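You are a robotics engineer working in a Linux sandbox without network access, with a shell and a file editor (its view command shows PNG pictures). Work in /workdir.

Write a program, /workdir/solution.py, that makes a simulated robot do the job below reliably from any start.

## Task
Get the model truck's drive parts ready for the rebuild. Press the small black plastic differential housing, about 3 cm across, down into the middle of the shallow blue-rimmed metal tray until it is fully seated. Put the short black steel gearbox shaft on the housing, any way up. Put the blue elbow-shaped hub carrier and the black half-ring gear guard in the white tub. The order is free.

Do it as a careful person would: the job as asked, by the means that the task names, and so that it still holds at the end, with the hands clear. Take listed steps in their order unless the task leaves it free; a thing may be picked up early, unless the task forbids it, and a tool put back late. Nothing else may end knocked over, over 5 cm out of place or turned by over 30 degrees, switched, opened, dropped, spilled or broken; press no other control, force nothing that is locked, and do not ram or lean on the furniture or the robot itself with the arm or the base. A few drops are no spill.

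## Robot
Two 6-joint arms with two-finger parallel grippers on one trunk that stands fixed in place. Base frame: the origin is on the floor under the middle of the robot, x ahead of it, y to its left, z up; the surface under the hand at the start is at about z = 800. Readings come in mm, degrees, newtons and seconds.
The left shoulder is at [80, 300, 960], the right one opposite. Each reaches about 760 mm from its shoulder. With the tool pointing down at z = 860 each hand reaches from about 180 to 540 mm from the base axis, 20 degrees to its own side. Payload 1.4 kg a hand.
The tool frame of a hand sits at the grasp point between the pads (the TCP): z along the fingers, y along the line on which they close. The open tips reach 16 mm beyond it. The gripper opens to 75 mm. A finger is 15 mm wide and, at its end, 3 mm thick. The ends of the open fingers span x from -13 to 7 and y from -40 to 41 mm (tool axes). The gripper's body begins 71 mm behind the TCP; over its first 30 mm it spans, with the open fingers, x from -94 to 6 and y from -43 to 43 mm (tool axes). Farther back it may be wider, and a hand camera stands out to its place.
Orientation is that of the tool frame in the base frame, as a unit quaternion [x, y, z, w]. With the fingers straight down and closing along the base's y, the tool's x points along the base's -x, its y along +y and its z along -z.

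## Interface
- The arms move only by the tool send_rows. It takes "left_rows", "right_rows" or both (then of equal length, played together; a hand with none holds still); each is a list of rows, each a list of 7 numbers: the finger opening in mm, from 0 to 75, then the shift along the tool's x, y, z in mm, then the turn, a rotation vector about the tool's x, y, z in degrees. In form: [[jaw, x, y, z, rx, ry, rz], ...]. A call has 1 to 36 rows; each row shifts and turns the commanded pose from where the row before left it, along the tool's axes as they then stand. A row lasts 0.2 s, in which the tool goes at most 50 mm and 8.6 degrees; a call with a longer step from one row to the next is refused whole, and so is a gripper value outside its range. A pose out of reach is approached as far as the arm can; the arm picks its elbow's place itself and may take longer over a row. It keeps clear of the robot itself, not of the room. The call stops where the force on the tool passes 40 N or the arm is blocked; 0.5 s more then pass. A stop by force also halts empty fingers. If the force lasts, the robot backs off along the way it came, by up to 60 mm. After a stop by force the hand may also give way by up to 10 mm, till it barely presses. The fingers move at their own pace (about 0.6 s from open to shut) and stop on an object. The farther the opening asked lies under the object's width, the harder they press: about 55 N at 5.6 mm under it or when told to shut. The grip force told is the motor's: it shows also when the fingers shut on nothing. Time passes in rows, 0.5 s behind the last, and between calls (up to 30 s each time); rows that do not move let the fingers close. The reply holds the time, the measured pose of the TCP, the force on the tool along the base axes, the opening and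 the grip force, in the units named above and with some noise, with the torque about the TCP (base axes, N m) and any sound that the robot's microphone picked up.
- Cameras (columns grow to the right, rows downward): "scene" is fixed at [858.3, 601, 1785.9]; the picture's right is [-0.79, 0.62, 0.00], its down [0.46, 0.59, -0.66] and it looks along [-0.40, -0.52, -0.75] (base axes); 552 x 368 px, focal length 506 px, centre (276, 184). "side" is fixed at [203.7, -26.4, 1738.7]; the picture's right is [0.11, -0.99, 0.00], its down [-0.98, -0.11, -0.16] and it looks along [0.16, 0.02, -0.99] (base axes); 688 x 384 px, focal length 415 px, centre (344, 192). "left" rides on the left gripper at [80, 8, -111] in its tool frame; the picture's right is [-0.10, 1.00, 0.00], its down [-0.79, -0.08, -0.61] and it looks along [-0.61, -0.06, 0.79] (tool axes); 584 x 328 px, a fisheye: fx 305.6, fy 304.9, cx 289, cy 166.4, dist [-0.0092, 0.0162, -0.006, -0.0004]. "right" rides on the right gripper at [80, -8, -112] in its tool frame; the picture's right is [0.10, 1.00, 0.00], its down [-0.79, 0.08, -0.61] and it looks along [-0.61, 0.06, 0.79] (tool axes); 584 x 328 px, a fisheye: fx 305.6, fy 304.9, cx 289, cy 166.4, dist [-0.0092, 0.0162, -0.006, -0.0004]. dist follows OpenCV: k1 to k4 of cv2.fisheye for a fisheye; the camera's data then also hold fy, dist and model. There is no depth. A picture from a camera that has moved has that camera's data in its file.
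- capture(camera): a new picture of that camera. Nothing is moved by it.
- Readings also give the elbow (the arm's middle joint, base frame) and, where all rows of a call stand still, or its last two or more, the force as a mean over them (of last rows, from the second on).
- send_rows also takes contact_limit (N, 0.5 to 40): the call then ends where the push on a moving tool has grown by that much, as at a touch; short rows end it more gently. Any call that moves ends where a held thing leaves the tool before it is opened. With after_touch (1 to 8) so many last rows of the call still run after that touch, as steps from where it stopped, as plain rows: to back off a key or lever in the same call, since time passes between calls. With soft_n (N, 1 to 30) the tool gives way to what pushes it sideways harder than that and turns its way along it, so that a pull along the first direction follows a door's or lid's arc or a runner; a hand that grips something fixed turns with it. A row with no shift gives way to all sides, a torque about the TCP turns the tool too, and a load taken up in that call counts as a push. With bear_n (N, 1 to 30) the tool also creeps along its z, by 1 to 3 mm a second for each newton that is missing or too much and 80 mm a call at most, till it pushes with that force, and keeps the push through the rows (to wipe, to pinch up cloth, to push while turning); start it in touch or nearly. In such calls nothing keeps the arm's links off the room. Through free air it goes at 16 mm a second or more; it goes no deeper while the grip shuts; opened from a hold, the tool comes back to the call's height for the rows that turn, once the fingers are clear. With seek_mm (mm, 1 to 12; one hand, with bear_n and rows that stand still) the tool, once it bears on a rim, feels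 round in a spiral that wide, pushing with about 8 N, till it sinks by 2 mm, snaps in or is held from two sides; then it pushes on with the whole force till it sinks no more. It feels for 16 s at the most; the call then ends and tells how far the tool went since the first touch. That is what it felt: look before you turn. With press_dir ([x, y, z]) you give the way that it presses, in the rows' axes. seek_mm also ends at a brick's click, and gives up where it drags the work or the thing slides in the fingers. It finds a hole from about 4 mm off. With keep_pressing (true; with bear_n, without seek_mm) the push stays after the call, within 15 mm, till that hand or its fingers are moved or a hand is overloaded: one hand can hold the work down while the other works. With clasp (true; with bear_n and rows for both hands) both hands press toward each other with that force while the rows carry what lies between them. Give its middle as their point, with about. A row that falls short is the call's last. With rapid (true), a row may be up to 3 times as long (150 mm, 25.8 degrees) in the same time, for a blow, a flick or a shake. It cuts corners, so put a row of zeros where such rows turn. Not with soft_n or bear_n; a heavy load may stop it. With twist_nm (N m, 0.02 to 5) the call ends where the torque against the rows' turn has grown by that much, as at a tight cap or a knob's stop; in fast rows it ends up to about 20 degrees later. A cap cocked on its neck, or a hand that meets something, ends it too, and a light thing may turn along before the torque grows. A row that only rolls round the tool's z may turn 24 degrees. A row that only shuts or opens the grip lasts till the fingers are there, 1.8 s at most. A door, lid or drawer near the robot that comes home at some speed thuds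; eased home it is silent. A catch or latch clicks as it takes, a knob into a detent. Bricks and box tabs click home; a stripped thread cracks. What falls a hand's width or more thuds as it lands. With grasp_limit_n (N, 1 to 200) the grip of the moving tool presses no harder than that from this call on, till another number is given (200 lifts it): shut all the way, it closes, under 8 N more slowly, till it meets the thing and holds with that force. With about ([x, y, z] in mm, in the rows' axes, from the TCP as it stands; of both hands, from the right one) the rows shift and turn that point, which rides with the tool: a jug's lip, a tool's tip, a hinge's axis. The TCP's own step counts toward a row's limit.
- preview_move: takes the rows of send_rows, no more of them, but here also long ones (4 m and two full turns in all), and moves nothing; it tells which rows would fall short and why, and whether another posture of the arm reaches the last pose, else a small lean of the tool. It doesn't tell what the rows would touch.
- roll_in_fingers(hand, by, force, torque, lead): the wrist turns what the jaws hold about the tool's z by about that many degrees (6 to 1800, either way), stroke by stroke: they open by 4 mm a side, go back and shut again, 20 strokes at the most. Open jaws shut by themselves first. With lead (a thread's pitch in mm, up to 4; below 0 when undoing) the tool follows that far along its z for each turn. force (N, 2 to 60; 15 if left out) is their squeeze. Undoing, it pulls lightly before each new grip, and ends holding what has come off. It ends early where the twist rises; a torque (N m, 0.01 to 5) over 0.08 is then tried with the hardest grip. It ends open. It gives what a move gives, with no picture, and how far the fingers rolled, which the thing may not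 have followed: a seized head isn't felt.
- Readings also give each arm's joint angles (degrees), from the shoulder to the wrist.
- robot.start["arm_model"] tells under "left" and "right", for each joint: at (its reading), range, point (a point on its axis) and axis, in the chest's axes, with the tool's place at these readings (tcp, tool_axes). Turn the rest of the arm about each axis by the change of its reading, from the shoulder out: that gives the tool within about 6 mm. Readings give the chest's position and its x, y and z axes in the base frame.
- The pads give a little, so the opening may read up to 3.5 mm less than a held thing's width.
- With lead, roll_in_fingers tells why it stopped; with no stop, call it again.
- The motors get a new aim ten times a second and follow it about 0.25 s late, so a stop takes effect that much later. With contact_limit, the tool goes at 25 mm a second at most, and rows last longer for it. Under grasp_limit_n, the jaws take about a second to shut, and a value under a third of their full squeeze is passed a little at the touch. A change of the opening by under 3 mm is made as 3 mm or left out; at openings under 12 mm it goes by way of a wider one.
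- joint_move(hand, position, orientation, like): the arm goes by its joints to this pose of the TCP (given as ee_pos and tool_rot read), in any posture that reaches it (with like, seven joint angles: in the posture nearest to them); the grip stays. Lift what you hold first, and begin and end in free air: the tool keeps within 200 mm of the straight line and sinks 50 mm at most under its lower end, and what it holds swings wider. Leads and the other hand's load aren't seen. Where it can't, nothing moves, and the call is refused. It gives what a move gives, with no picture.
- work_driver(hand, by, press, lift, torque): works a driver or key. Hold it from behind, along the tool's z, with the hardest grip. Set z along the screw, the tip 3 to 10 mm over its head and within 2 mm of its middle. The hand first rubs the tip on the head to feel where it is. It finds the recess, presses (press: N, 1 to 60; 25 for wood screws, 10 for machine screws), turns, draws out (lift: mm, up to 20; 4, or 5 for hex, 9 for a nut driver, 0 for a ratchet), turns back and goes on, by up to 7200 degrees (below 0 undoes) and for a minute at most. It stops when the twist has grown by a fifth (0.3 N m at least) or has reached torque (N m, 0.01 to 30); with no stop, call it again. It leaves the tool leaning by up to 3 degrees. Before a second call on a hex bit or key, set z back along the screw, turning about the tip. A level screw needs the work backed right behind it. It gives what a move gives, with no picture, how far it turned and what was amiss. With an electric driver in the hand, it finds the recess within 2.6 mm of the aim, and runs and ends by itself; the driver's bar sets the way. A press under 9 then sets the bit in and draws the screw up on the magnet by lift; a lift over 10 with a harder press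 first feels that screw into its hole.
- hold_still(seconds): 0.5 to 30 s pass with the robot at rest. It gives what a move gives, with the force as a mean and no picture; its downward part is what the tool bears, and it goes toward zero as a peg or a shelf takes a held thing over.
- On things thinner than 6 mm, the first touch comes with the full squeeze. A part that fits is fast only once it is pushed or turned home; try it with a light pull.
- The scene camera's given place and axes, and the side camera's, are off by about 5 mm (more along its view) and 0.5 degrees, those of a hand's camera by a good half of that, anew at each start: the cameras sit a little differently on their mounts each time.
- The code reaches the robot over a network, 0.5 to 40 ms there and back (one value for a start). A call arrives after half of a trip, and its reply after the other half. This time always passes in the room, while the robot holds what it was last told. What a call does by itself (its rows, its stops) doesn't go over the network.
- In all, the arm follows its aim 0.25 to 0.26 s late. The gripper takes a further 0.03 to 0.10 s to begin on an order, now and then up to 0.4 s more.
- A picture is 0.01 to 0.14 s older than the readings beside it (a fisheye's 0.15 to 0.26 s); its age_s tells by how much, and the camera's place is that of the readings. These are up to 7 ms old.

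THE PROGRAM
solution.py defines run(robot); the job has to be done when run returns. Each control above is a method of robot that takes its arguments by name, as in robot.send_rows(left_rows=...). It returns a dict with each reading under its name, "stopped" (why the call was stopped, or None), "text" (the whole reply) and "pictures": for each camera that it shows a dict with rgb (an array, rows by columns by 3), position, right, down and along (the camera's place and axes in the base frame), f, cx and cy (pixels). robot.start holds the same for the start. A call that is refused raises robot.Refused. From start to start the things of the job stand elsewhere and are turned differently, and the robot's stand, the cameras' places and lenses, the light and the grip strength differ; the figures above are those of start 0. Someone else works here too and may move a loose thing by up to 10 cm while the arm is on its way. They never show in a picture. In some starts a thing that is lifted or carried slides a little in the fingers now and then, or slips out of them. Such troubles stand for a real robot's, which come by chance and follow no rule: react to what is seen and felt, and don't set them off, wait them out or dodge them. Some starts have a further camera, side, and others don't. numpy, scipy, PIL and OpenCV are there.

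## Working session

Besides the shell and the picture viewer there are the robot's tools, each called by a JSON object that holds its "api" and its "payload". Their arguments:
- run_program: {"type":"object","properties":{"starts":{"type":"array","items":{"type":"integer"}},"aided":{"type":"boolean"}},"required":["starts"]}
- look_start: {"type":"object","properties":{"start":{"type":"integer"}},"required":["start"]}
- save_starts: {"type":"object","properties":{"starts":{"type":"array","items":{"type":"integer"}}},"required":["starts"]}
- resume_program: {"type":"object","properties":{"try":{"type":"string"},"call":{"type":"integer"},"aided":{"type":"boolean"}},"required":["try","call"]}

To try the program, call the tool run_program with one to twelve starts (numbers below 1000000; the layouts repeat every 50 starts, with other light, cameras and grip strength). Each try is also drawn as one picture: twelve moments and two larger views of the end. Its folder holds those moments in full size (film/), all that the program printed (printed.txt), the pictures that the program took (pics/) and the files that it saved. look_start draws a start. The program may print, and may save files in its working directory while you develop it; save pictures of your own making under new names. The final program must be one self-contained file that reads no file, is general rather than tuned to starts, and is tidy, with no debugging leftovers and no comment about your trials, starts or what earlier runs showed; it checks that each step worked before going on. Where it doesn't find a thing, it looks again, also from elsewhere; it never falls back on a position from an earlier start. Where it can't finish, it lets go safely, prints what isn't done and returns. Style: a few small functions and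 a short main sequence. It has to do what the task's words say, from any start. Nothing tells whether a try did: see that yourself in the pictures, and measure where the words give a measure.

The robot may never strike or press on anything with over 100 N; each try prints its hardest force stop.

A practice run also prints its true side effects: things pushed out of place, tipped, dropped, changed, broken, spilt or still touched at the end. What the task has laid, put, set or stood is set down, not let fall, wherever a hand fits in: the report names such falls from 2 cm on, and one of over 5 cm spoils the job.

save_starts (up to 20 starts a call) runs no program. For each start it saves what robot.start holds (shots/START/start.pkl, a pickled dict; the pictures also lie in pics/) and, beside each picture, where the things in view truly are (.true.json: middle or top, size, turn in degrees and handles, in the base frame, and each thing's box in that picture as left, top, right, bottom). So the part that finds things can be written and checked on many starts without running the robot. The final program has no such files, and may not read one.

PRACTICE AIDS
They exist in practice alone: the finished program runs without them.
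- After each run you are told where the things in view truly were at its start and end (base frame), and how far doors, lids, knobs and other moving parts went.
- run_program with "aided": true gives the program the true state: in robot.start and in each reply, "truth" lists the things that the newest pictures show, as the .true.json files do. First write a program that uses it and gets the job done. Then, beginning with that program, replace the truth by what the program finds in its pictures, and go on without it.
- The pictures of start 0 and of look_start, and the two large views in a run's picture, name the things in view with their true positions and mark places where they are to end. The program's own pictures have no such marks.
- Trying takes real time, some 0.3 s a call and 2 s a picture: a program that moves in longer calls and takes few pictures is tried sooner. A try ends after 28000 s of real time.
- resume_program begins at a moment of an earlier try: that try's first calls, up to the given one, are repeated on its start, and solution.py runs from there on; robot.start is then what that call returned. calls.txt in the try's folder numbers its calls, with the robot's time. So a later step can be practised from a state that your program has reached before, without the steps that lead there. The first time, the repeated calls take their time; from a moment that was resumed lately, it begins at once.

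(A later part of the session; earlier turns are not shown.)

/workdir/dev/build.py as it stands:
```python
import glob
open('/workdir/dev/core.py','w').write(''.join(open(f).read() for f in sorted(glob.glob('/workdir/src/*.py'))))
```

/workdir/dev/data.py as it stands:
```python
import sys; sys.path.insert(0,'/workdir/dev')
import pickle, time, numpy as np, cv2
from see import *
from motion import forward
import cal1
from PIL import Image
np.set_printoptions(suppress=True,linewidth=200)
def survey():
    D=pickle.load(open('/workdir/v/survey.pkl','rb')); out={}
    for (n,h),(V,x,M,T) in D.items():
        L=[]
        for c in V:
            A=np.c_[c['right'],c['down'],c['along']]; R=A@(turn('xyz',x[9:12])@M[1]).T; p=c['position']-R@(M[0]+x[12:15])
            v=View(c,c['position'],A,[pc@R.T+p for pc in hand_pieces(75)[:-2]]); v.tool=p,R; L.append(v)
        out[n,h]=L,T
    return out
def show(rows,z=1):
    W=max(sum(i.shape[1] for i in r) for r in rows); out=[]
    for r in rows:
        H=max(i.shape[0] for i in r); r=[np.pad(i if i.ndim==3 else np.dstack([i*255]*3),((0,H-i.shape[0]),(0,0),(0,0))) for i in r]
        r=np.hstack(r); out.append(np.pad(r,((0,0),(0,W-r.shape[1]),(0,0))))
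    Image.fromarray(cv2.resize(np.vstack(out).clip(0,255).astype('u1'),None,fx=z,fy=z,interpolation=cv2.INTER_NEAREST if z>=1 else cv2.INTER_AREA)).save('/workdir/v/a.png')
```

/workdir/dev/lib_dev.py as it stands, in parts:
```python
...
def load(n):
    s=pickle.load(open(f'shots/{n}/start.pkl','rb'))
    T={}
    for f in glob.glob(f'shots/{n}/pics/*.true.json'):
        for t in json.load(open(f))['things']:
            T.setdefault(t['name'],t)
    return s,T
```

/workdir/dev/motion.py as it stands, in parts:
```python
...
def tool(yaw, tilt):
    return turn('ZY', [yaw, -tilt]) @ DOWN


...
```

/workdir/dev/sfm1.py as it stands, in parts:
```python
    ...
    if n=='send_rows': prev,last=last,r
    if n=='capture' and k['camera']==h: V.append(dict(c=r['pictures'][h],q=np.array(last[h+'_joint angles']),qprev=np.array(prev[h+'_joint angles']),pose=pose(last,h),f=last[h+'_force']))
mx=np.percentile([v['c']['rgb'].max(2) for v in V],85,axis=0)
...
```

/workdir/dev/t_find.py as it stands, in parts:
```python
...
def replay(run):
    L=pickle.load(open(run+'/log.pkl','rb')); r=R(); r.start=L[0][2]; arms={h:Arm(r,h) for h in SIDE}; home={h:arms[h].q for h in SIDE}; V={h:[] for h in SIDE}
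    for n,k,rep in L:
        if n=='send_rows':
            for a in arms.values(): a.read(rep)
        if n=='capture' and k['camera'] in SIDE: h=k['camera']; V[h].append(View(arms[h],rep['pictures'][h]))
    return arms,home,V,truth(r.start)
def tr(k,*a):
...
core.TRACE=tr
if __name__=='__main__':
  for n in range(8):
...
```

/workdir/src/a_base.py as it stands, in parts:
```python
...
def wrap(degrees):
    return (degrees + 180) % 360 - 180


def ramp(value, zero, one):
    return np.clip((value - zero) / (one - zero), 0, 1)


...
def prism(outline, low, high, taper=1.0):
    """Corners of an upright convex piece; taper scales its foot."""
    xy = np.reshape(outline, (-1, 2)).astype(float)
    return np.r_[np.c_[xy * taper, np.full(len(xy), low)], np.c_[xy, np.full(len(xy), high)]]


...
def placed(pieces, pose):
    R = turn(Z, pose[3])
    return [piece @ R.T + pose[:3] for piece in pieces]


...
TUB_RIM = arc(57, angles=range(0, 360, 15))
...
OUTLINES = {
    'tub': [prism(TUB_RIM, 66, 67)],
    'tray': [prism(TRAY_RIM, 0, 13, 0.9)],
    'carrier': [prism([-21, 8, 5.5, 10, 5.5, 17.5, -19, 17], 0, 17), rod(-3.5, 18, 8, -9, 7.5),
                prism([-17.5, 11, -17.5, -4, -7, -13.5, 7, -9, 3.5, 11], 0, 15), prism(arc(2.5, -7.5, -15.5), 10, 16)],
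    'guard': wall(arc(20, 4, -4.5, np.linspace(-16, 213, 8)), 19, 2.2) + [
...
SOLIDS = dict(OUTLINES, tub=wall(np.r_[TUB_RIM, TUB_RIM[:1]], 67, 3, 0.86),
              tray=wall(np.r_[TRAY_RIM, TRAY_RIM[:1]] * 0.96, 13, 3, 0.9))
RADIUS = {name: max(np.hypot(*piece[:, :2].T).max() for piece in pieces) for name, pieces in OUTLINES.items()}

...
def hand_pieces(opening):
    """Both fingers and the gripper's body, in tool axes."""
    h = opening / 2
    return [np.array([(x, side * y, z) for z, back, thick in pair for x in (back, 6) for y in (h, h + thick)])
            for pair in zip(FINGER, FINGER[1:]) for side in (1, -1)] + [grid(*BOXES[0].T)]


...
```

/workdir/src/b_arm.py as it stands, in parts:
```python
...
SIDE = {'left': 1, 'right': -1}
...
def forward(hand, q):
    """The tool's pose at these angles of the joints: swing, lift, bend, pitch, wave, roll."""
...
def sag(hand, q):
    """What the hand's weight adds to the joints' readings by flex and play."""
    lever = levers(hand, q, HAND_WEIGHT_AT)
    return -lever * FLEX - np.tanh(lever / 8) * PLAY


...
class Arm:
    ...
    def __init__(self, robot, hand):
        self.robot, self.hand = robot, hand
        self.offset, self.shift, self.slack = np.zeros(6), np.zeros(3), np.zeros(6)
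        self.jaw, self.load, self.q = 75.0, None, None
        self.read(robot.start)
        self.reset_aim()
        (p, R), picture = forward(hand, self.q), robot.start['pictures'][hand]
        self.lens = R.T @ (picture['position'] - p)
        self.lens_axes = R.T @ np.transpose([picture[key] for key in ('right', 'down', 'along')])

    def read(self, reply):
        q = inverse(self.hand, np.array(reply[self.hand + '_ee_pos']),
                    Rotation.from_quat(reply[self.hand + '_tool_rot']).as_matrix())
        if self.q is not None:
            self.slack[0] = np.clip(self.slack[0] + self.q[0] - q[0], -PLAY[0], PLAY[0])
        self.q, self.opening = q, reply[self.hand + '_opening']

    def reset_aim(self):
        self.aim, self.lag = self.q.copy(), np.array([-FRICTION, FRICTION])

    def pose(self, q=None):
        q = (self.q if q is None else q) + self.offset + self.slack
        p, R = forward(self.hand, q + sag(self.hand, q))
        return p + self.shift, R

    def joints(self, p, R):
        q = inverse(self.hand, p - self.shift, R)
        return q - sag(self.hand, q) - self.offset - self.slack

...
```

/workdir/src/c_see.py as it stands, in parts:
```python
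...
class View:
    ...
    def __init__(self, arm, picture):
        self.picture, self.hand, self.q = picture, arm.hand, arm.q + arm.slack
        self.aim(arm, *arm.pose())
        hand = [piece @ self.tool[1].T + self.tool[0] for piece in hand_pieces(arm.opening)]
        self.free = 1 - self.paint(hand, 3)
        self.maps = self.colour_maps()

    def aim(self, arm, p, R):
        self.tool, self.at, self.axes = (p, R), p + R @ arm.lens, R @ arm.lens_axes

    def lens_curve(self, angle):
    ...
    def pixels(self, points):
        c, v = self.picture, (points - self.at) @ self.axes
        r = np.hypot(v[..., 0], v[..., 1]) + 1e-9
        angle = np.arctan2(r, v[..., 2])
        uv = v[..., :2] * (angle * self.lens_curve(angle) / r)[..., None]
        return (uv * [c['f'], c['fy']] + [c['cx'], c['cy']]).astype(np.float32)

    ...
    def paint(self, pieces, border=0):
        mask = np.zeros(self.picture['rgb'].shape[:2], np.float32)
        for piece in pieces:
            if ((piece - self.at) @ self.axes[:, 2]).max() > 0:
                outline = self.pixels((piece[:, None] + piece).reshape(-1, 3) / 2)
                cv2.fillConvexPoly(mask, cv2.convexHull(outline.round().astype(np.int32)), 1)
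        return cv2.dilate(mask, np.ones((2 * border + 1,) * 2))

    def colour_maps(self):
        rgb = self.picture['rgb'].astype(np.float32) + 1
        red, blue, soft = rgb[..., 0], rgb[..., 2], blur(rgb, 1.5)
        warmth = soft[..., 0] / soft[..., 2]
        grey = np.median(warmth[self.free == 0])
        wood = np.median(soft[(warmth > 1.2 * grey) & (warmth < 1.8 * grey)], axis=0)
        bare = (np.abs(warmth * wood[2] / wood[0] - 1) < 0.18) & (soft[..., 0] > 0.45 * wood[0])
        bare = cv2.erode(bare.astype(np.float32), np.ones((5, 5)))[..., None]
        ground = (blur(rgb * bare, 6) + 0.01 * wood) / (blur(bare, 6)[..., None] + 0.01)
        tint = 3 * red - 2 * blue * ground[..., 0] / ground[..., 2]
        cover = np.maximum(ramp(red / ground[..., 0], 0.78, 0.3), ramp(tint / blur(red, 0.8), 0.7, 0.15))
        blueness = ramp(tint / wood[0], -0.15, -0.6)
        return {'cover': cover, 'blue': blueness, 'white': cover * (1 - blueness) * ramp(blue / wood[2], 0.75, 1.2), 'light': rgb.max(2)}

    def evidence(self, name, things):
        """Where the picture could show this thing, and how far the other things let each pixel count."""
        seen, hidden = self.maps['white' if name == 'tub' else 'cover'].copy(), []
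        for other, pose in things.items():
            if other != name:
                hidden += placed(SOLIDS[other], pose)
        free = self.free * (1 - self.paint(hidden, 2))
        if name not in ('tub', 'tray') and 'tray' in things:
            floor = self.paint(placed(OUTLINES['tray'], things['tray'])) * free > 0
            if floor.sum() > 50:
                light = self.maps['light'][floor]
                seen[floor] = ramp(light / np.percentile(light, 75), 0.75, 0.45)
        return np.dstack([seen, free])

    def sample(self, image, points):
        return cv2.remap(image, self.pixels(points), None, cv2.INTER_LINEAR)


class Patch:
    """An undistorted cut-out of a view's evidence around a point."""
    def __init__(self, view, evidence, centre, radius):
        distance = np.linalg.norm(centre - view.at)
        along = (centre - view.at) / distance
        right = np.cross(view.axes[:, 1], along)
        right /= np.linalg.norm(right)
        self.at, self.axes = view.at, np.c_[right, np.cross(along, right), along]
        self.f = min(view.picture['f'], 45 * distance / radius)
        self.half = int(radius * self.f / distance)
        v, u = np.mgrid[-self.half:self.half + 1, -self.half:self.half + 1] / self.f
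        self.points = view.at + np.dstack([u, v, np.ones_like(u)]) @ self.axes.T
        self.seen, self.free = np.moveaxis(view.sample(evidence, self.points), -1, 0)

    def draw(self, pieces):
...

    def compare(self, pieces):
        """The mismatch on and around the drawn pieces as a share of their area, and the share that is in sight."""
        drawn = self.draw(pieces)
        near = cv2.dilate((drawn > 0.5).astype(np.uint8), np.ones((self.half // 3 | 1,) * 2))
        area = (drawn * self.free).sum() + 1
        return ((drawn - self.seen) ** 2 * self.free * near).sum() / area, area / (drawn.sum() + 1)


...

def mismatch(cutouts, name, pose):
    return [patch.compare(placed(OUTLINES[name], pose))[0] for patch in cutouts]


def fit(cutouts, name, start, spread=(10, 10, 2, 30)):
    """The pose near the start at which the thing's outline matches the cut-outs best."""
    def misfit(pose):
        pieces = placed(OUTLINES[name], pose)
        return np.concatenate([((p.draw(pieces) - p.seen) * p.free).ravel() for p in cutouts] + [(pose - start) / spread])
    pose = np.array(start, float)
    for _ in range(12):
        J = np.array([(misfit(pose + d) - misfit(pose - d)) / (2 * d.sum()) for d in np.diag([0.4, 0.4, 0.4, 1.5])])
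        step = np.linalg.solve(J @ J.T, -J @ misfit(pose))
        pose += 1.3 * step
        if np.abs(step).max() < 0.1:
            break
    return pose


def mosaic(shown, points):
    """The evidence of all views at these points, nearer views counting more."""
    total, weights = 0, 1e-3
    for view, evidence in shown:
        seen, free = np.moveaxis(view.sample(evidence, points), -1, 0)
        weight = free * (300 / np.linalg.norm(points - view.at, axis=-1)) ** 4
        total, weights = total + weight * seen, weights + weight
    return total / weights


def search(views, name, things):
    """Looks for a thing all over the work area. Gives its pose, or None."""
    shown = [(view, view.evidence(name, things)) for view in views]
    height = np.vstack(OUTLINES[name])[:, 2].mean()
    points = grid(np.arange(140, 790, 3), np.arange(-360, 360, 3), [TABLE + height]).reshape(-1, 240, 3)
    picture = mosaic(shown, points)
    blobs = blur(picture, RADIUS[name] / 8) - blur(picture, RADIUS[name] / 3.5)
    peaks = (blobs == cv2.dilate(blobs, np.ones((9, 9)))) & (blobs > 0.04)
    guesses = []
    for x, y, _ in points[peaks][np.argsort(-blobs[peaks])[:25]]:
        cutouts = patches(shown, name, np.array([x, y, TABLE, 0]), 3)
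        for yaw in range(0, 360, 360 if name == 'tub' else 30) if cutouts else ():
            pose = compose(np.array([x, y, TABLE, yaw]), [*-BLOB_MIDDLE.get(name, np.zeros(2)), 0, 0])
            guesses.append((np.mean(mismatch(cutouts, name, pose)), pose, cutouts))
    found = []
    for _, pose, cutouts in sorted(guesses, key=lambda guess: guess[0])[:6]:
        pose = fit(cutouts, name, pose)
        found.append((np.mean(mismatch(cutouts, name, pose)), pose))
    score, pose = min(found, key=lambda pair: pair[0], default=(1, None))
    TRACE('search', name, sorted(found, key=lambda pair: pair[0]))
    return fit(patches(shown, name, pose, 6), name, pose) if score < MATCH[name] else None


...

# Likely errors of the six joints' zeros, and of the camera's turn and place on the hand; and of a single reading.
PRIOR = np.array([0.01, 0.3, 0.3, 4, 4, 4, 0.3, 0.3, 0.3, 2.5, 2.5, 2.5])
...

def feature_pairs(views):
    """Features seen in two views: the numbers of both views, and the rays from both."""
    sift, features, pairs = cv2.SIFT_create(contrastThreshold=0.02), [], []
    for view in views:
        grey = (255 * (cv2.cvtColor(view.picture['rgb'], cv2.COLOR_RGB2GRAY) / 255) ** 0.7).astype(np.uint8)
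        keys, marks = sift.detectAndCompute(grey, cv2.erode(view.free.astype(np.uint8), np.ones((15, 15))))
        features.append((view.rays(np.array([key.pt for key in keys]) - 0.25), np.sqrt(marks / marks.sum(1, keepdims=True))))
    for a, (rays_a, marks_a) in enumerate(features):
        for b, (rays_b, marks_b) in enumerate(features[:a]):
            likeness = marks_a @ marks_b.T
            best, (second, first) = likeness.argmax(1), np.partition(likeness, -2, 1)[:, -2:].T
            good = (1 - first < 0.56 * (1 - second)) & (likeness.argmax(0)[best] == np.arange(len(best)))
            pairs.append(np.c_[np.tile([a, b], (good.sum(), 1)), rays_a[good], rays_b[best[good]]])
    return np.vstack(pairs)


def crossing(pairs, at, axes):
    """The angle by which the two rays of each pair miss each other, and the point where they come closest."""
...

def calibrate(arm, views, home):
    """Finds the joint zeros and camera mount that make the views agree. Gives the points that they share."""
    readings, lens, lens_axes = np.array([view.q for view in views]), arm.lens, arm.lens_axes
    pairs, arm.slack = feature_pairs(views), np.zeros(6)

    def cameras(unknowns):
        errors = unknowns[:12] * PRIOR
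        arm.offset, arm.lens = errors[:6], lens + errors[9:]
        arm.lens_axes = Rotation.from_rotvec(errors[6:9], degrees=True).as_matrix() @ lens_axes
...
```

```bash
cd /workdir; python - <<'E'
s=open('src/c_see.py').read()
a=s.index('# Likely errors of the six'); b=s.index('def feature_pairs')
s=s[:a]+'''# Likely errors of an arm: its joints' zeros, its place, its camera's turn and place; and those of a single reading.
PRIOR = np.repeat([0.3, 4, 4, 0.3, 2.5], 3)
JITTER = np.array([0.07, 0.03, 0.03, 0.05, 0.1, 0.05])


'''+s[b:]
a=s.index('def calibrate')
s=s[:a]+'''def calibrate(arms, views):
    """Finds the arms' errors that make the views agree. Gives the points in the room that the views share."""
    readings, pairs, shared = np.array([view.q for view in views]), feature_pairs(views), len(arms) * len(PRIOR)
    owned = [np.array([view.hand == arm.hand for view in views]) for arm in arms]

    def cameras(unknowns):
        q = readings + np.resize(unknowns[shared:], readings.shape) * JITTER
        at, axes = np.zeros((len(views), 3)), np.zeros((len(views), 3, 3))
        for arm, own, errors in zip(arms, owned, unknowns[:shared].reshape(len(arms), -1)):
            arm.correct(errors * PRIOR)
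            at[own], axes[own] = arm.camera(q[own])
        return at, axes

    def cost(unknowns, scale):
        miss = crossing(pairs, *cameras(unknowns))[0] / scale
        return np.r_[np.sign(miss) * np.sqrt(2 * np.log1p(miss ** 2 / 2)), unknowns]

    unknowns = np.zeros(shared)
    for scale in (2, 0.7, 0.25):
        unknowns = least_squares(cost, unknowns, args=(scale,), method='lm', ftol=1e-4).x
    pairs = pairs[np.abs(crossing(pairs, *cameras(unknowns))[0]) < 0.5]
    unknowns = least_squares(cost, np.r_[unknowns, np.zeros(readings.size)], args=(0.08,), method='lm', ftol=1e-3).x
    at, axes = cameras(unknowns)
    for i, view in enumerate(views):
        view.at, view.axes = at[i], axes[i]
    miss, points = crossing(pairs, at, axes)
    TRACE('calibrate', (unknowns[:shared].reshape(2, -1) * PRIOR).round(2), (np.abs(miss) < 0.15).sum())
    return points[np.abs(miss) < 0.15]


'''
s=s.replace('''        self.picture, self.hand, self.q = picture, arm.hand, arm.q + arm.slack
        self.aim(arm, *arm.pose())
        hand = [piece @ self.tool[1].T + self.tool[0] for piece in hand_pieces(arm.opening)]
        self.free = 1 - self.paint(hand, 3)
        self.maps = self.colour_maps()

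    def aim(self, arm, p, R):
        self.tool, self.at, self.axes = (p, R), p + R @ arm.lens, R @ arm.lens_axes
''','''        self.picture, self.hand, self.q = picture, arm.hand, arm.q + arm.slack
        (self.at, self.axes), (p, R) = arm.camera(self.q), arm.pose()
        self.free = 1 - self.paint([piece @ R.T + p for piece in hand_pieces(arm.opening)], 3)
        self.maps = self.colour_maps()
''')
a=s.index('    def evidence'); b=s.index('    def sample')
s=s[:a]+'''    def evidence(self, name, things):
        """Where the picture could show this thing, how far the other things let each pixel count, and where it is blue."""
        others = {other: pose for other, pose in things.items() if other != name}
        seen = self.maps['white' if name == 'tub' else 'cover'].copy()
        hidden = [piece for other, pose in others.items() for piece in placed(SCREENS[other], pose)]
        free = self.free * (1 - self.paint(hidden, 2))
        if 'tray' in others:
            floor = self.paint(placed(OUTLINES['tray'], things['tray'])) * free > 0
            if floor.sum() > 50:
                light = self.maps['light'][floor]
                seen[floor] = ramp(light / np.percentile(light, 75), 0.75, 0.45)
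        return np.dstack([seen, free, self.maps['blue']])

'''+s[b:]
s=s.replace("self.seen, self.free = np.moveaxis(view.sample(evidence, self.points), -1, 0)","self.seen, self.free, self.blue = np.moveaxis(view.sample(evidence, self.points), -1, 0)")
s=s.replace("seen, free = np.moveaxis(view.sample(evidence, points), -1, 0)","seen, free, _ = np.moveaxis(view.sample(evidence, points), -1, 0)")
a=s.index('    def compare'); b=s.index('def fit(')
s=s[:a]+'''    def compare(self, name, pose):
        """How badly the thing's outline and colour match at this pose, and how much of the outline is in sight."""
        drawn = self.draw(placed(OUTLINES[name], pose))
        near = cv2.dilate(drawn, np.ones((self.half // 4 | 1,) * 2))
        error, blue = (drawn - self.seen) ** 2 * self.free, (drawn * self.blue).sum() / (drawn.sum() + 1)
        areas = [((part * self.free).sum() + 1, part) for part in (drawn, near - drawn)]
        outline = sum((error * part).sum() / area for area, part in areas)
        colour = 0.3 * ramp(blue, *((0.15, 0.03) if name in ('tray', 'carrier') else (0.05, 0.2)))
        return outline + colour, min(area / (part.sum() + 3) for area, part in areas)


def patches(shown, name, pose, count):
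    """Cut-outs from the nearest views that have the thing in sight; shown pairs views with their evidence."""
    centre, chosen = np.vstack(placed(OUTLINES[name], pose)).mean(0), []
    for view, evidence in sorted(shown, key=lambda pair: np.linalg.norm(pair[0].at - centre)):
        patch = Patch(view, evidence, centre, RADIUS[name] * 1.2 + 8)
        if patch.compare(name, pose)[1] > 0.45:
            chosen.append(patch)
        if len(chosen) == count:
            break
    return chosen


def mismatch(cutouts, name, pose):
    return np.mean([patch.compare(name, pose)[0] for patch in cutouts]) if cutouts else 1.0


'''+s[b:]
s=s.replace("np.mean(mismatch(cutouts, name, pose))","mismatch(cutouts, name, pose)").replace("0]), 3)\n        for yaw","0]), 5)\n        for yaw")
open('src/c_see.py','w').write(s)

s=open('src/a_base.py').read()
s=s.replace("RADIUS = {name","SCREENS = dict(SOLIDS, tub=[prism(TUB_RIM, 0, 67, 0.86)])\nRADIUS = {name")
open('src/a_base.py','w').write(s)

s=open('src/b_arm.py').read()
a=s.index("        self.offset, self.shift, self.slack ="); b=s.index("    def read(")
s=s[:a]+'''        self.jaw, self.load, self.q, self.slack = 75.0, None, None, np.zeros(6)
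        self.read(robot.start)
        self.reset_aim()
        (p, R), picture = forward(hand, self.q), robot.start['pictures'][hand]
        self.home = self.q
        self.mount = R.T @ (picture['position'] - p), R.T @ np.transpose([picture[key] for key in ('right', 'down', 'along')])
        self.correct(np.zeros(15))

    def correct(self, errors):
        """Takes on the errors of the joints' zeros, of the hand's place at home, and of the camera's turn and place."""
        self.offset = errors[:6]
        self.shift = errors[6:9] + forward(self.hand, self.home)[0] - self.bent(self.home)[0]
        self.lens = self.mount[0] + errors[12:]
        self.lens_axes = Rotation.from_rotvec(errors[9:12], degrees=True).as_matrix() @ self.mount[1]

'''+s[b:]
a=s.index("    def pose("); b=s.index("    def joints(")
s=s[:a]+'''    def bent(self, q):
        return forward(self.hand, q + self.offset + sag(self.hand, q + self.offset))

    def pose(self, q=None):
        p, R = self.bent((self.q if q is None else q) + self.slack)
        return p + self.shift, R

    def camera(self, q):
        p, R = self.bent(q)
        return p + self.shift + R @ self.lens, R @ self.lens_axes

'''+s[b:]
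open('src/b_arm.py','w').write(s)

s=open('dev/t_find.py').read()
s=s.replace("home={h:arms[h].q for h in SIDE}; V={h:[] for h in SIDE}","V=[]").replace("V[h].append(","V.append(").replace("return arms,home,V,","return arms,V,")
s=s[:s.index("if __name__")]+'''def report(V,T):
    things={}; s=''
    for name in OUTLINES:
        S.clear(); p=search(V,name,things)
        other=[sc for sc,q in S[0] if np.hypot(*(q-T[name])[:2])>12]; flip=[sc for sc,q in S[0] if np.hypot(*(q-T[name])[:2])<=12 and abs(wrap(q[3]-T[name][3]))>30]
        if p is None: s+=f'{name[:4]} NONE {S[0][0][0]:.2f} {(S[0][0][1]-T[name]).round()}|'; continue
        things[name]=p; e=p-T[name]
        s+='%s %.2f/%s/%s %4.1f %4.1f %4.1f %3d|'%(name[:4],S[0][0][0],'%.2f'%min(flip) if flip and name!='tub' else '-','%.2f'%min(other) if other else '-',*e[:3],round(wrap(e[3])) if name!='tub' else 0)
    return s
S=[]
if __name__=='__main__':
  out={}
  for n in range(8):
    arms,V,T=replay(f'runs/018_start{n}')
    t0=time.time(); pts=calibrate(list(arms.values()),V); t1=time.time()
    print(n,report(V,T),round(t1-t0,1),round(time.time()-t1,1))
    for v in V: v.maps=None
    out[n]=arms,V,T,pts
    for a in arms.values(): a.robot=None
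  pickle.dump(out,open('v/joint.pkl','wb'))
'''
open('dev/t_find.py','w').write(s)
E
python dev/t_find.py
```

```text
0 tub NONE 0.54 [-362.  316.  -27. -184.]|tray 0.04/0.17/- -1.2 -1.8 -0.7   0|carr 0.04/0.22/- -2.7 -0.8 -0.1   0|guar 0.04/-/0.34 -0.5 -1.1 -2.6   0|hous 0.06/0.19/0.34 -2.1 -0.3  1.1  -1|shaf 0.08/-/0.26 -2.1 -0.8 -0.9  -4| 3.3 4.6
1 tub 0.20/-/0.46 -0.6  1.7 -2.3   0|tray 0.02/0.14/- -3.0  0.7 -2.1   1|carr 0.05/0.21/0.62 -2.0  0.8 -0.3   0|guar 0.05/-/0.33 -2.0  1.4 -2.8   0|hous 0.07/0.18/0.17 -2.1  0.3  0.0  -1|shaf 0.07/-/0.25 -1.4  1.6  0.2  -4| 2.4 4.8
2 tub 0.07/-/0.55 -0.3  0.9 -1.3   0|tray 0.02/0.16/0.38 -2.7  0.7 -0.9   0|carr 0.13/-/0.23 -2.3  0.7  3.4   0|guar 0.16/-/0.34 -1.9  1.4 -2.8  -3|hous 0.04/0.14/0.14 -2.4  0.7  0.2  -1|shaf 0.06/-/0.18 -1.7 -0.2  1.3  -3| 3.8 4.9
3 tub NONE 0.44 [  0.   2.  -3. 176.]|tray 0.02/0.12/- -0.6  1.3 -2.6   1|carr 0.05/0.20/- -0.9 -1.3  1.5  -1|guar 0.04/-/0.33 -0.9  1.5 -4.0   0|hous 0.06/0.19/0.29 -1.7  0.3  1.0  -1|shaf 0.08/-/0.29  0.5  0.5 -1.2  -3| 3.2 5.2
4 tub 0.12/-/0.52 -0.8  2.5 -1.5   0|tray 0.01/0.11/- -3.0  3.1 -1.7   0|carr 0.05/0.22/- -2.2  3.3  3.1   0|guar 0.04/-/0.31 -2.3  3.7 -0.6  -1|hous 0.07/0.19/0.34 -2.0  2.3  1.2   0|shaf 0.08/-/0.23 -1.8  2.1 -2.1  -3| 3.9 5.4
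5 tub 0.29/-/0.68 -1.7  1.3 -1.9   0|tray 0.02/0.15/0.33 -2.2 -0.5 -1.5   1|carr 0.05/0.23/0.30 -1.6 -0.5  2.0   0|guar 0.05/0.39/0.34 -2.4  0.6 -3.5   0|hous 0.05/0.20/0.19 -2.0 -0.1  3.0   0|shaf 0.07/-/0.16 -2.1  0.9 -0.1  -3| 3.4 5.0
6 tub NONE 0.55 [-395.  446.   -5.  106.]|tray 0.03/0.13/0.45 -0.2 -0.3 -2.4   0|carr 0.05/0.21/-  0.7  0.3 -0.5   0|guar 0.04/0.39/0.34  2.2  1.2 -4.3  -1|hous 0.05/0.16/0.27 -0.6  0.6 -0.9  -1|shaf 0.10/-/0.26 -0.6 -0.3 -1.5  -4| 3.9 5.1
7 tub NONE 0.46 [ 15. -10. -10.  49.]|tray 0.02/0.16/- -0.5 -1.4 -0.3   1|carr 0.04/0.21/- -0.5 -1.7  1.6   1|guar 0.05/0.40/0.33 -0.9 -0.3 -2.6   0|hous 0.04/0.18/0.37 -0.8 -0.4  1.7  -1|shaf 0.06/0.30/0.30 -0.4 -1.1 -0.1  -3| 3.4 5.2
```

```bash
cd /workdir; cat > dev/t_tub.py <<'E'
from t_find import *
from data import show
J=pickle.load(open('v/joint.pkl','rb')); rows=[]
for n in (0,3,6,7):
    arms,V,T,pts=J[n]
    for v in V: v.maps=v.colour_maps()
    shown=[(v,v.evidence('tub',{})) for v in V]; pose=T['tub']; c=np.vstack(placed(OUTLINES['tub'],pose)).mean(0); r1=[];r2=[]
    for v,e in sorted(shown,key=lambda k:np.linalg.norm(k[0].at-c)):
        p=Patch(v,e,c,76); sc,vis=p.compare('tub',pose)
        if vis>.45 and len(r1)<9:
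            im=cv2.remap(v.picture['rgb'],cv2.resize(v.pixels(p.points),(190,190)),None,cv2.INTER_CUBIC); cv2.putText(im,'%.2f'%sc,(2,14),0,.5,(255,0,0)); r1.append(im); r2.append(cv2.resize(p.seen*p.free+.3*(1-p.free),(190,190)))
    rows+=[r1,r2]
show(rows)
E
python dev/t_tub.py
```

```text
(no output)
```

View /workdir/v/a.png

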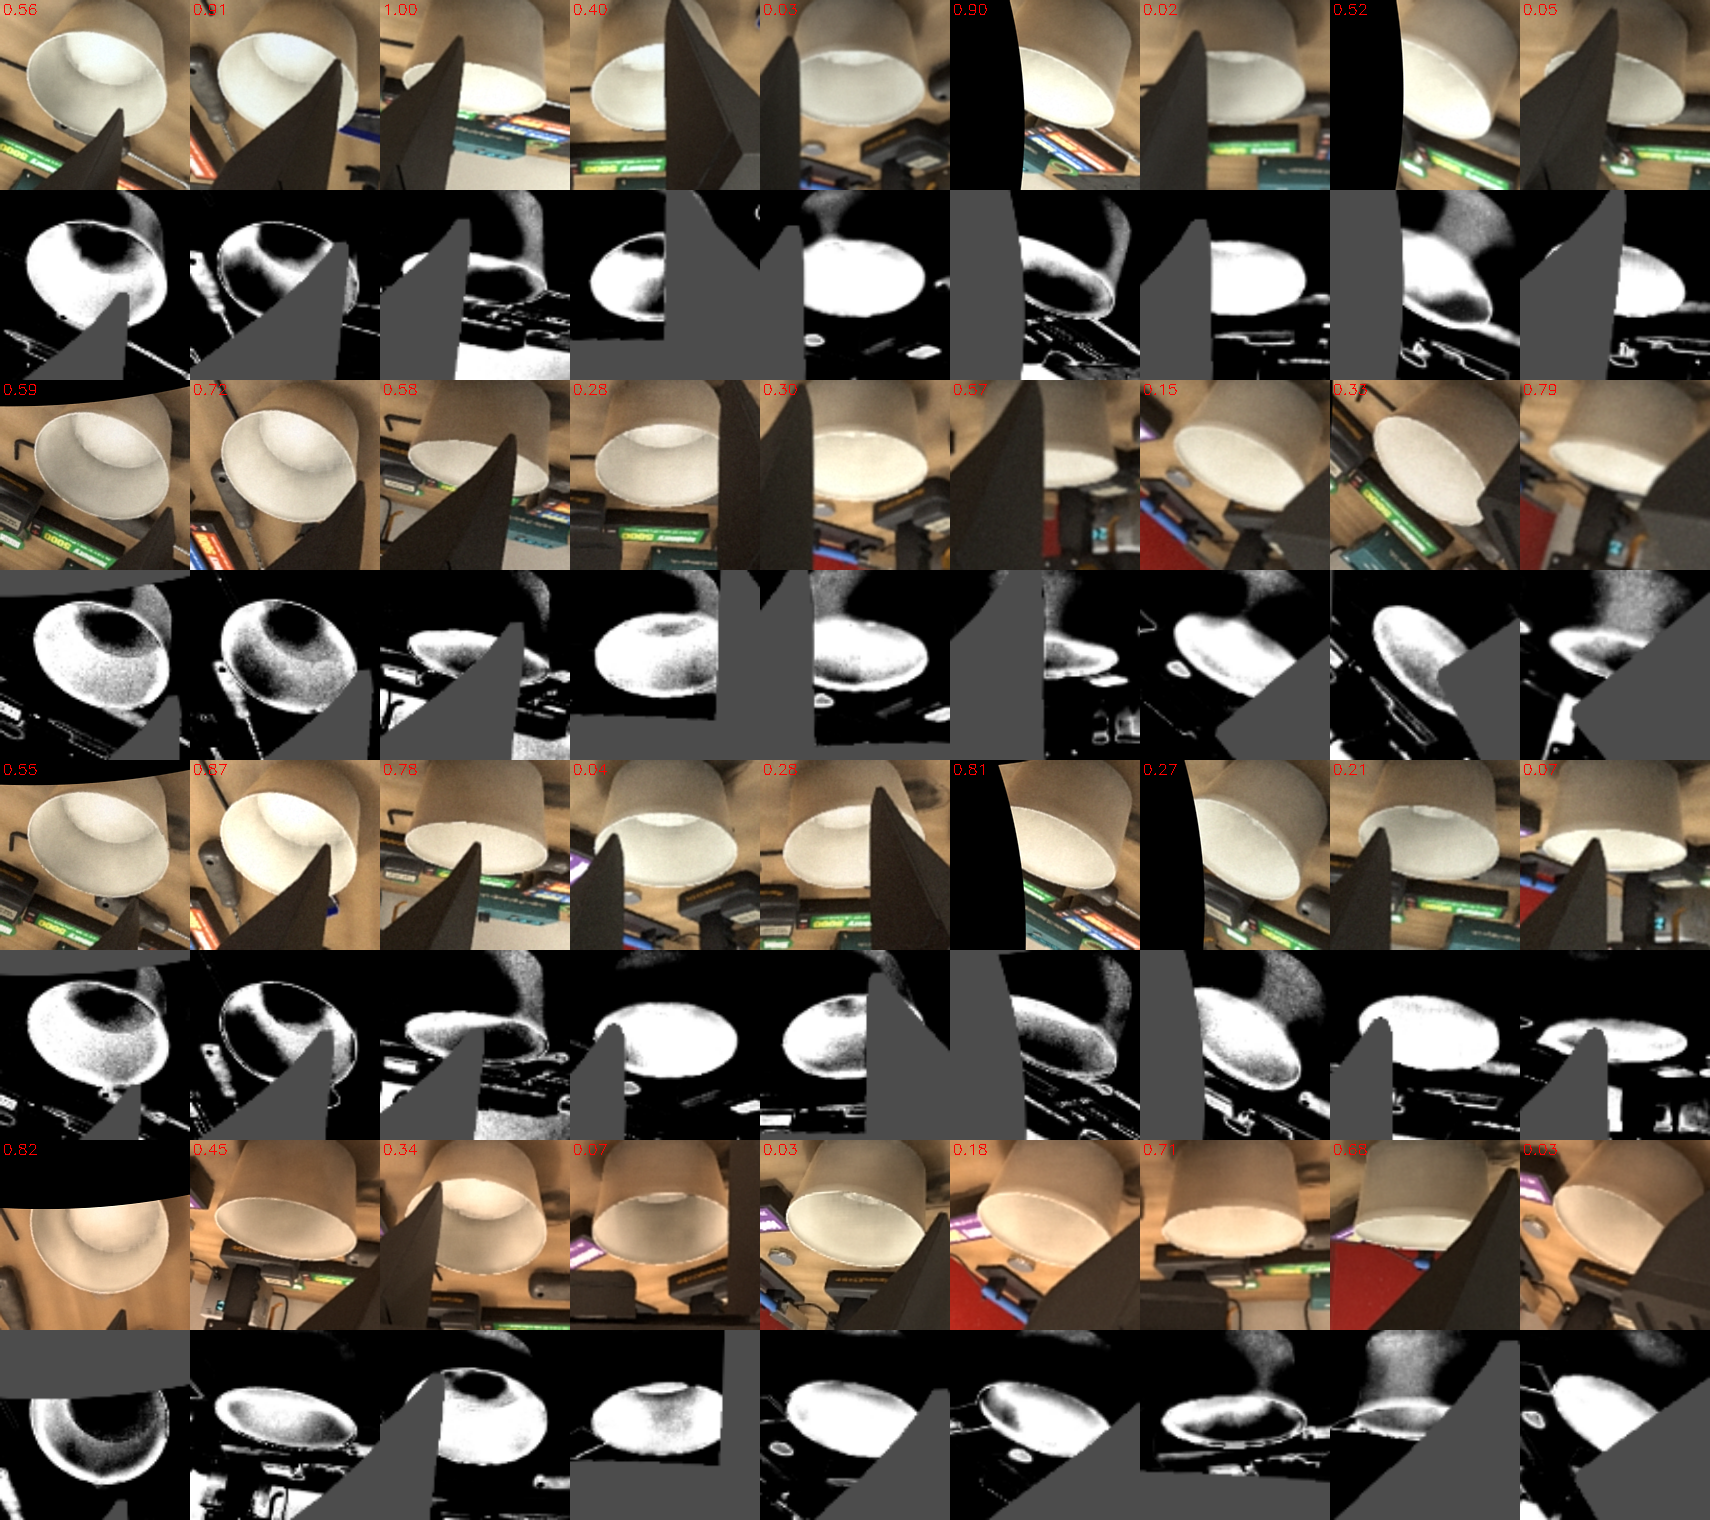

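```bash
cd /workdir; python - <<'E'
s=open('src/c_see.py').read()
s=s.replace("blueness = ramp(tint / wood[0], -0.15, -0.6)","blueness = ramp((blue * grey - 1.3 * red) / wood[0], 0.05, 0.25)").replace("ramp(blue / wood[2], 0.75, 1.2)","ramp(blue / wood[2], 0.9, 1.3)")
open('src/c_see.py','w').write(s)
E
cat > dev/t_find2.py <<'E'
from t_find import *
J=pickle.load(open('v/joint.pkl','rb'))
for n,(arms,V,T,pts) in J.items():
    for v in V: v.maps=v.colour_maps()
    print(n,report(V,T))
E
python dev/t_find2.py
```

```text
0 tub 0.15/-/0.26 -1.4 -1.5 -1.2   0|tray 0.04/0.17/- -1.2 -1.8 -0.7   0|carr 0.04/0.22/- -2.7 -0.8 -0.1   0|guar 0.04/-/0.34 -0.5 -1.1 -2.6   0|hous 0.06/-/0.08 -2.1 -0.3  1.1  -1|shaf 0.08/-/0.27 -2.1 -0.8 -0.9  -4|
1 tub 0.05/-/0.41 -0.8  1.5 -2.2   0|tray 0.02/0.14/- -3.0  0.7 -2.1   1|carr 0.05/0.21/- -2.0  0.8 -0.2   0|guar 0.05/-/0.33 -2.0  1.4 -2.8   0|hous 0.07/-/0.08 -2.1  0.3  0.0  -1|shaf 0.07/-/0.25 -1.4  1.6  0.2  -4|
2 tub 0.05/-/0.55  0.0  1.0 -1.7   0|tray 0.02/0.16/- -2.7  0.7 -0.9   0|carr 0.13/0.30/- -2.3  0.7  3.4   0|guar 0.16/-/0.28 -1.9  1.4 -2.8  -3|hous 0.04/0.14/0.16 -2.4  0.7  0.2  -1|shaf 0.17/-/0.17 272.4 40.9 -5.7 177|
3 tub 0.05/-/0.44  0.2  1.5 -3.2   0|tray 0.02/0.12/- -0.6  1.3 -2.6   1|carr 0.05/0.20/- -0.9 -1.3  1.5  -1|guar 0.04/-/0.33 -1.1  1.6 -3.8   0|hous 0.06/0.19/0.10 -1.7  0.3  1.0  -1|shaf 0.08/-/0.23  0.5  0.5 -1.2  -3|
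4 tub 0.07/-/0.58 -1.3  2.2 -0.9   0|tray 0.01/0.11/- -3.0  3.1 -1.7   0|carr 0.05/0.22/- -2.2  3.3  3.1   0|guar 0.04/-/0.31 -2.3  3.7 -0.6  -1|hous 0.07/0.19/0.16 -2.0  2.2  1.3   0|shaf 0.08/-/0.23 -1.8  2.1 -2.1  -3|
5 tub 0.05/-/0.60 -1.6  1.3 -2.0   0|tray 0.02/0.15/- -2.2 -0.5 -1.5   1|carr 0.05/0.23/- -1.6 -0.5  2.0   0|guar 0.05/0.39/0.34 -2.4  0.6 -3.5   0|hous 0.05/0.20/0.13 -2.0 -0.1  3.0   0|shaf 0.07/-/0.16 -2.1  0.9 -0.1  -3|
6 tub 0.15/-/0.60 -0.3 -0.3 -1.5   0|tray 0.03/0.13/- -0.2 -0.3 -2.4   0|carr 0.05/0.21/-  0.7  0.3 -0.5   0|guar 0.04/0.39/0.34  2.2  1.2 -4.3  -1|hous 0.05/0.16/0.23 -0.6  0.6 -0.9  -1|shaf 0.10/-/0.25 -0.6 -0.3 -1.5  -4|
7 tub 0.08/-/0.59 -0.5 -0.4  0.2   0|tray 0.02/0.16/- -0.5 -1.4 -0.3   1|carr 0.04/0.21/- -0.5 -1.7  1.6   1|guar 0.05/-/0.33 -0.9 -0.3 -2.6   0|hous 0.04/0.18/0.17 -0.8 -0.4  1.7  -1|shaf 0.17/-/0.17 150.6 -45.8 -3.9 140|
```

```bash
cd /workdir; cat > dev/t_false.py <<'E'
from t_find import *
from data import show
J=pickle.load(open('v/joint.pkl','rb')); rows=[]
for n in (0,1,2,3,5,7):
    arms,V,T,pts=J[n]
    for v in V: v.maps=v.colour_maps()
    r1=[]
    for name in ('housing','shaft'):
        th={k:T[k] for k in list(OUTLINES)[:list(OUTLINES).index(name)]}
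        S.clear(); search(V,name,th); sc,pose=[k for k in S[0] if np.hypot(*(k[1]-T[name])[:2])>12][0]
        shown=[(v,v.evidence(name,th)) for v in V]; P=patches(shown,name,pose,5); print(n,name,sc,pose.round(),len(P))
        for p in (P+P[-1:]*5)[:5]:
            v=[v for v in V if v.at is p.at][0]
            im=cv2.remap(v.picture['rgb'],cv2.resize(v.pixels(p.points),(170,170)),None,cv2.INTER_CUBIC); cv2.putText(im,'%.2f'%p.compare(name,pose)[0],(2,14),0,.5,(255,0,0))
            im[...,2]=np.maximum(im[...,2],cv2.resize(1-p.free,(170,170))*200); r1.append(im)
    rows+=[r1]
show(rows)
E
python dev/t_false.py
```

```text
0 housing 0.08 [ 692. -318.  800.   74.] 5
0 shaft 0.24 [702.  47. 804.  90.] 5
1 housing 0.09 [ 742. -312.  797.  216.] 5
1 shaft 0.25 [ 718. -180.  796.  105.] 5
2 housing 0.14 [520. -49. 796. 190.] 5
2 shaft 0.19 [520. -44. 796. 170.] 5
3 housing 0.1 [ 693. -313.  798.   79.] 5
3 shaft 0.24 [ 663. -151.  799.  280.] 1
5 housing 0.13 [ 690. -262.  799.   76.] 5
5 shaft 0.15 [ 669. -143.  799.  110.] 1
7 housing 0.17 [ 695. -368.  799.  225.] 5
7 shaft 0.17 [ 569. -136.  795.  312.] 5
```

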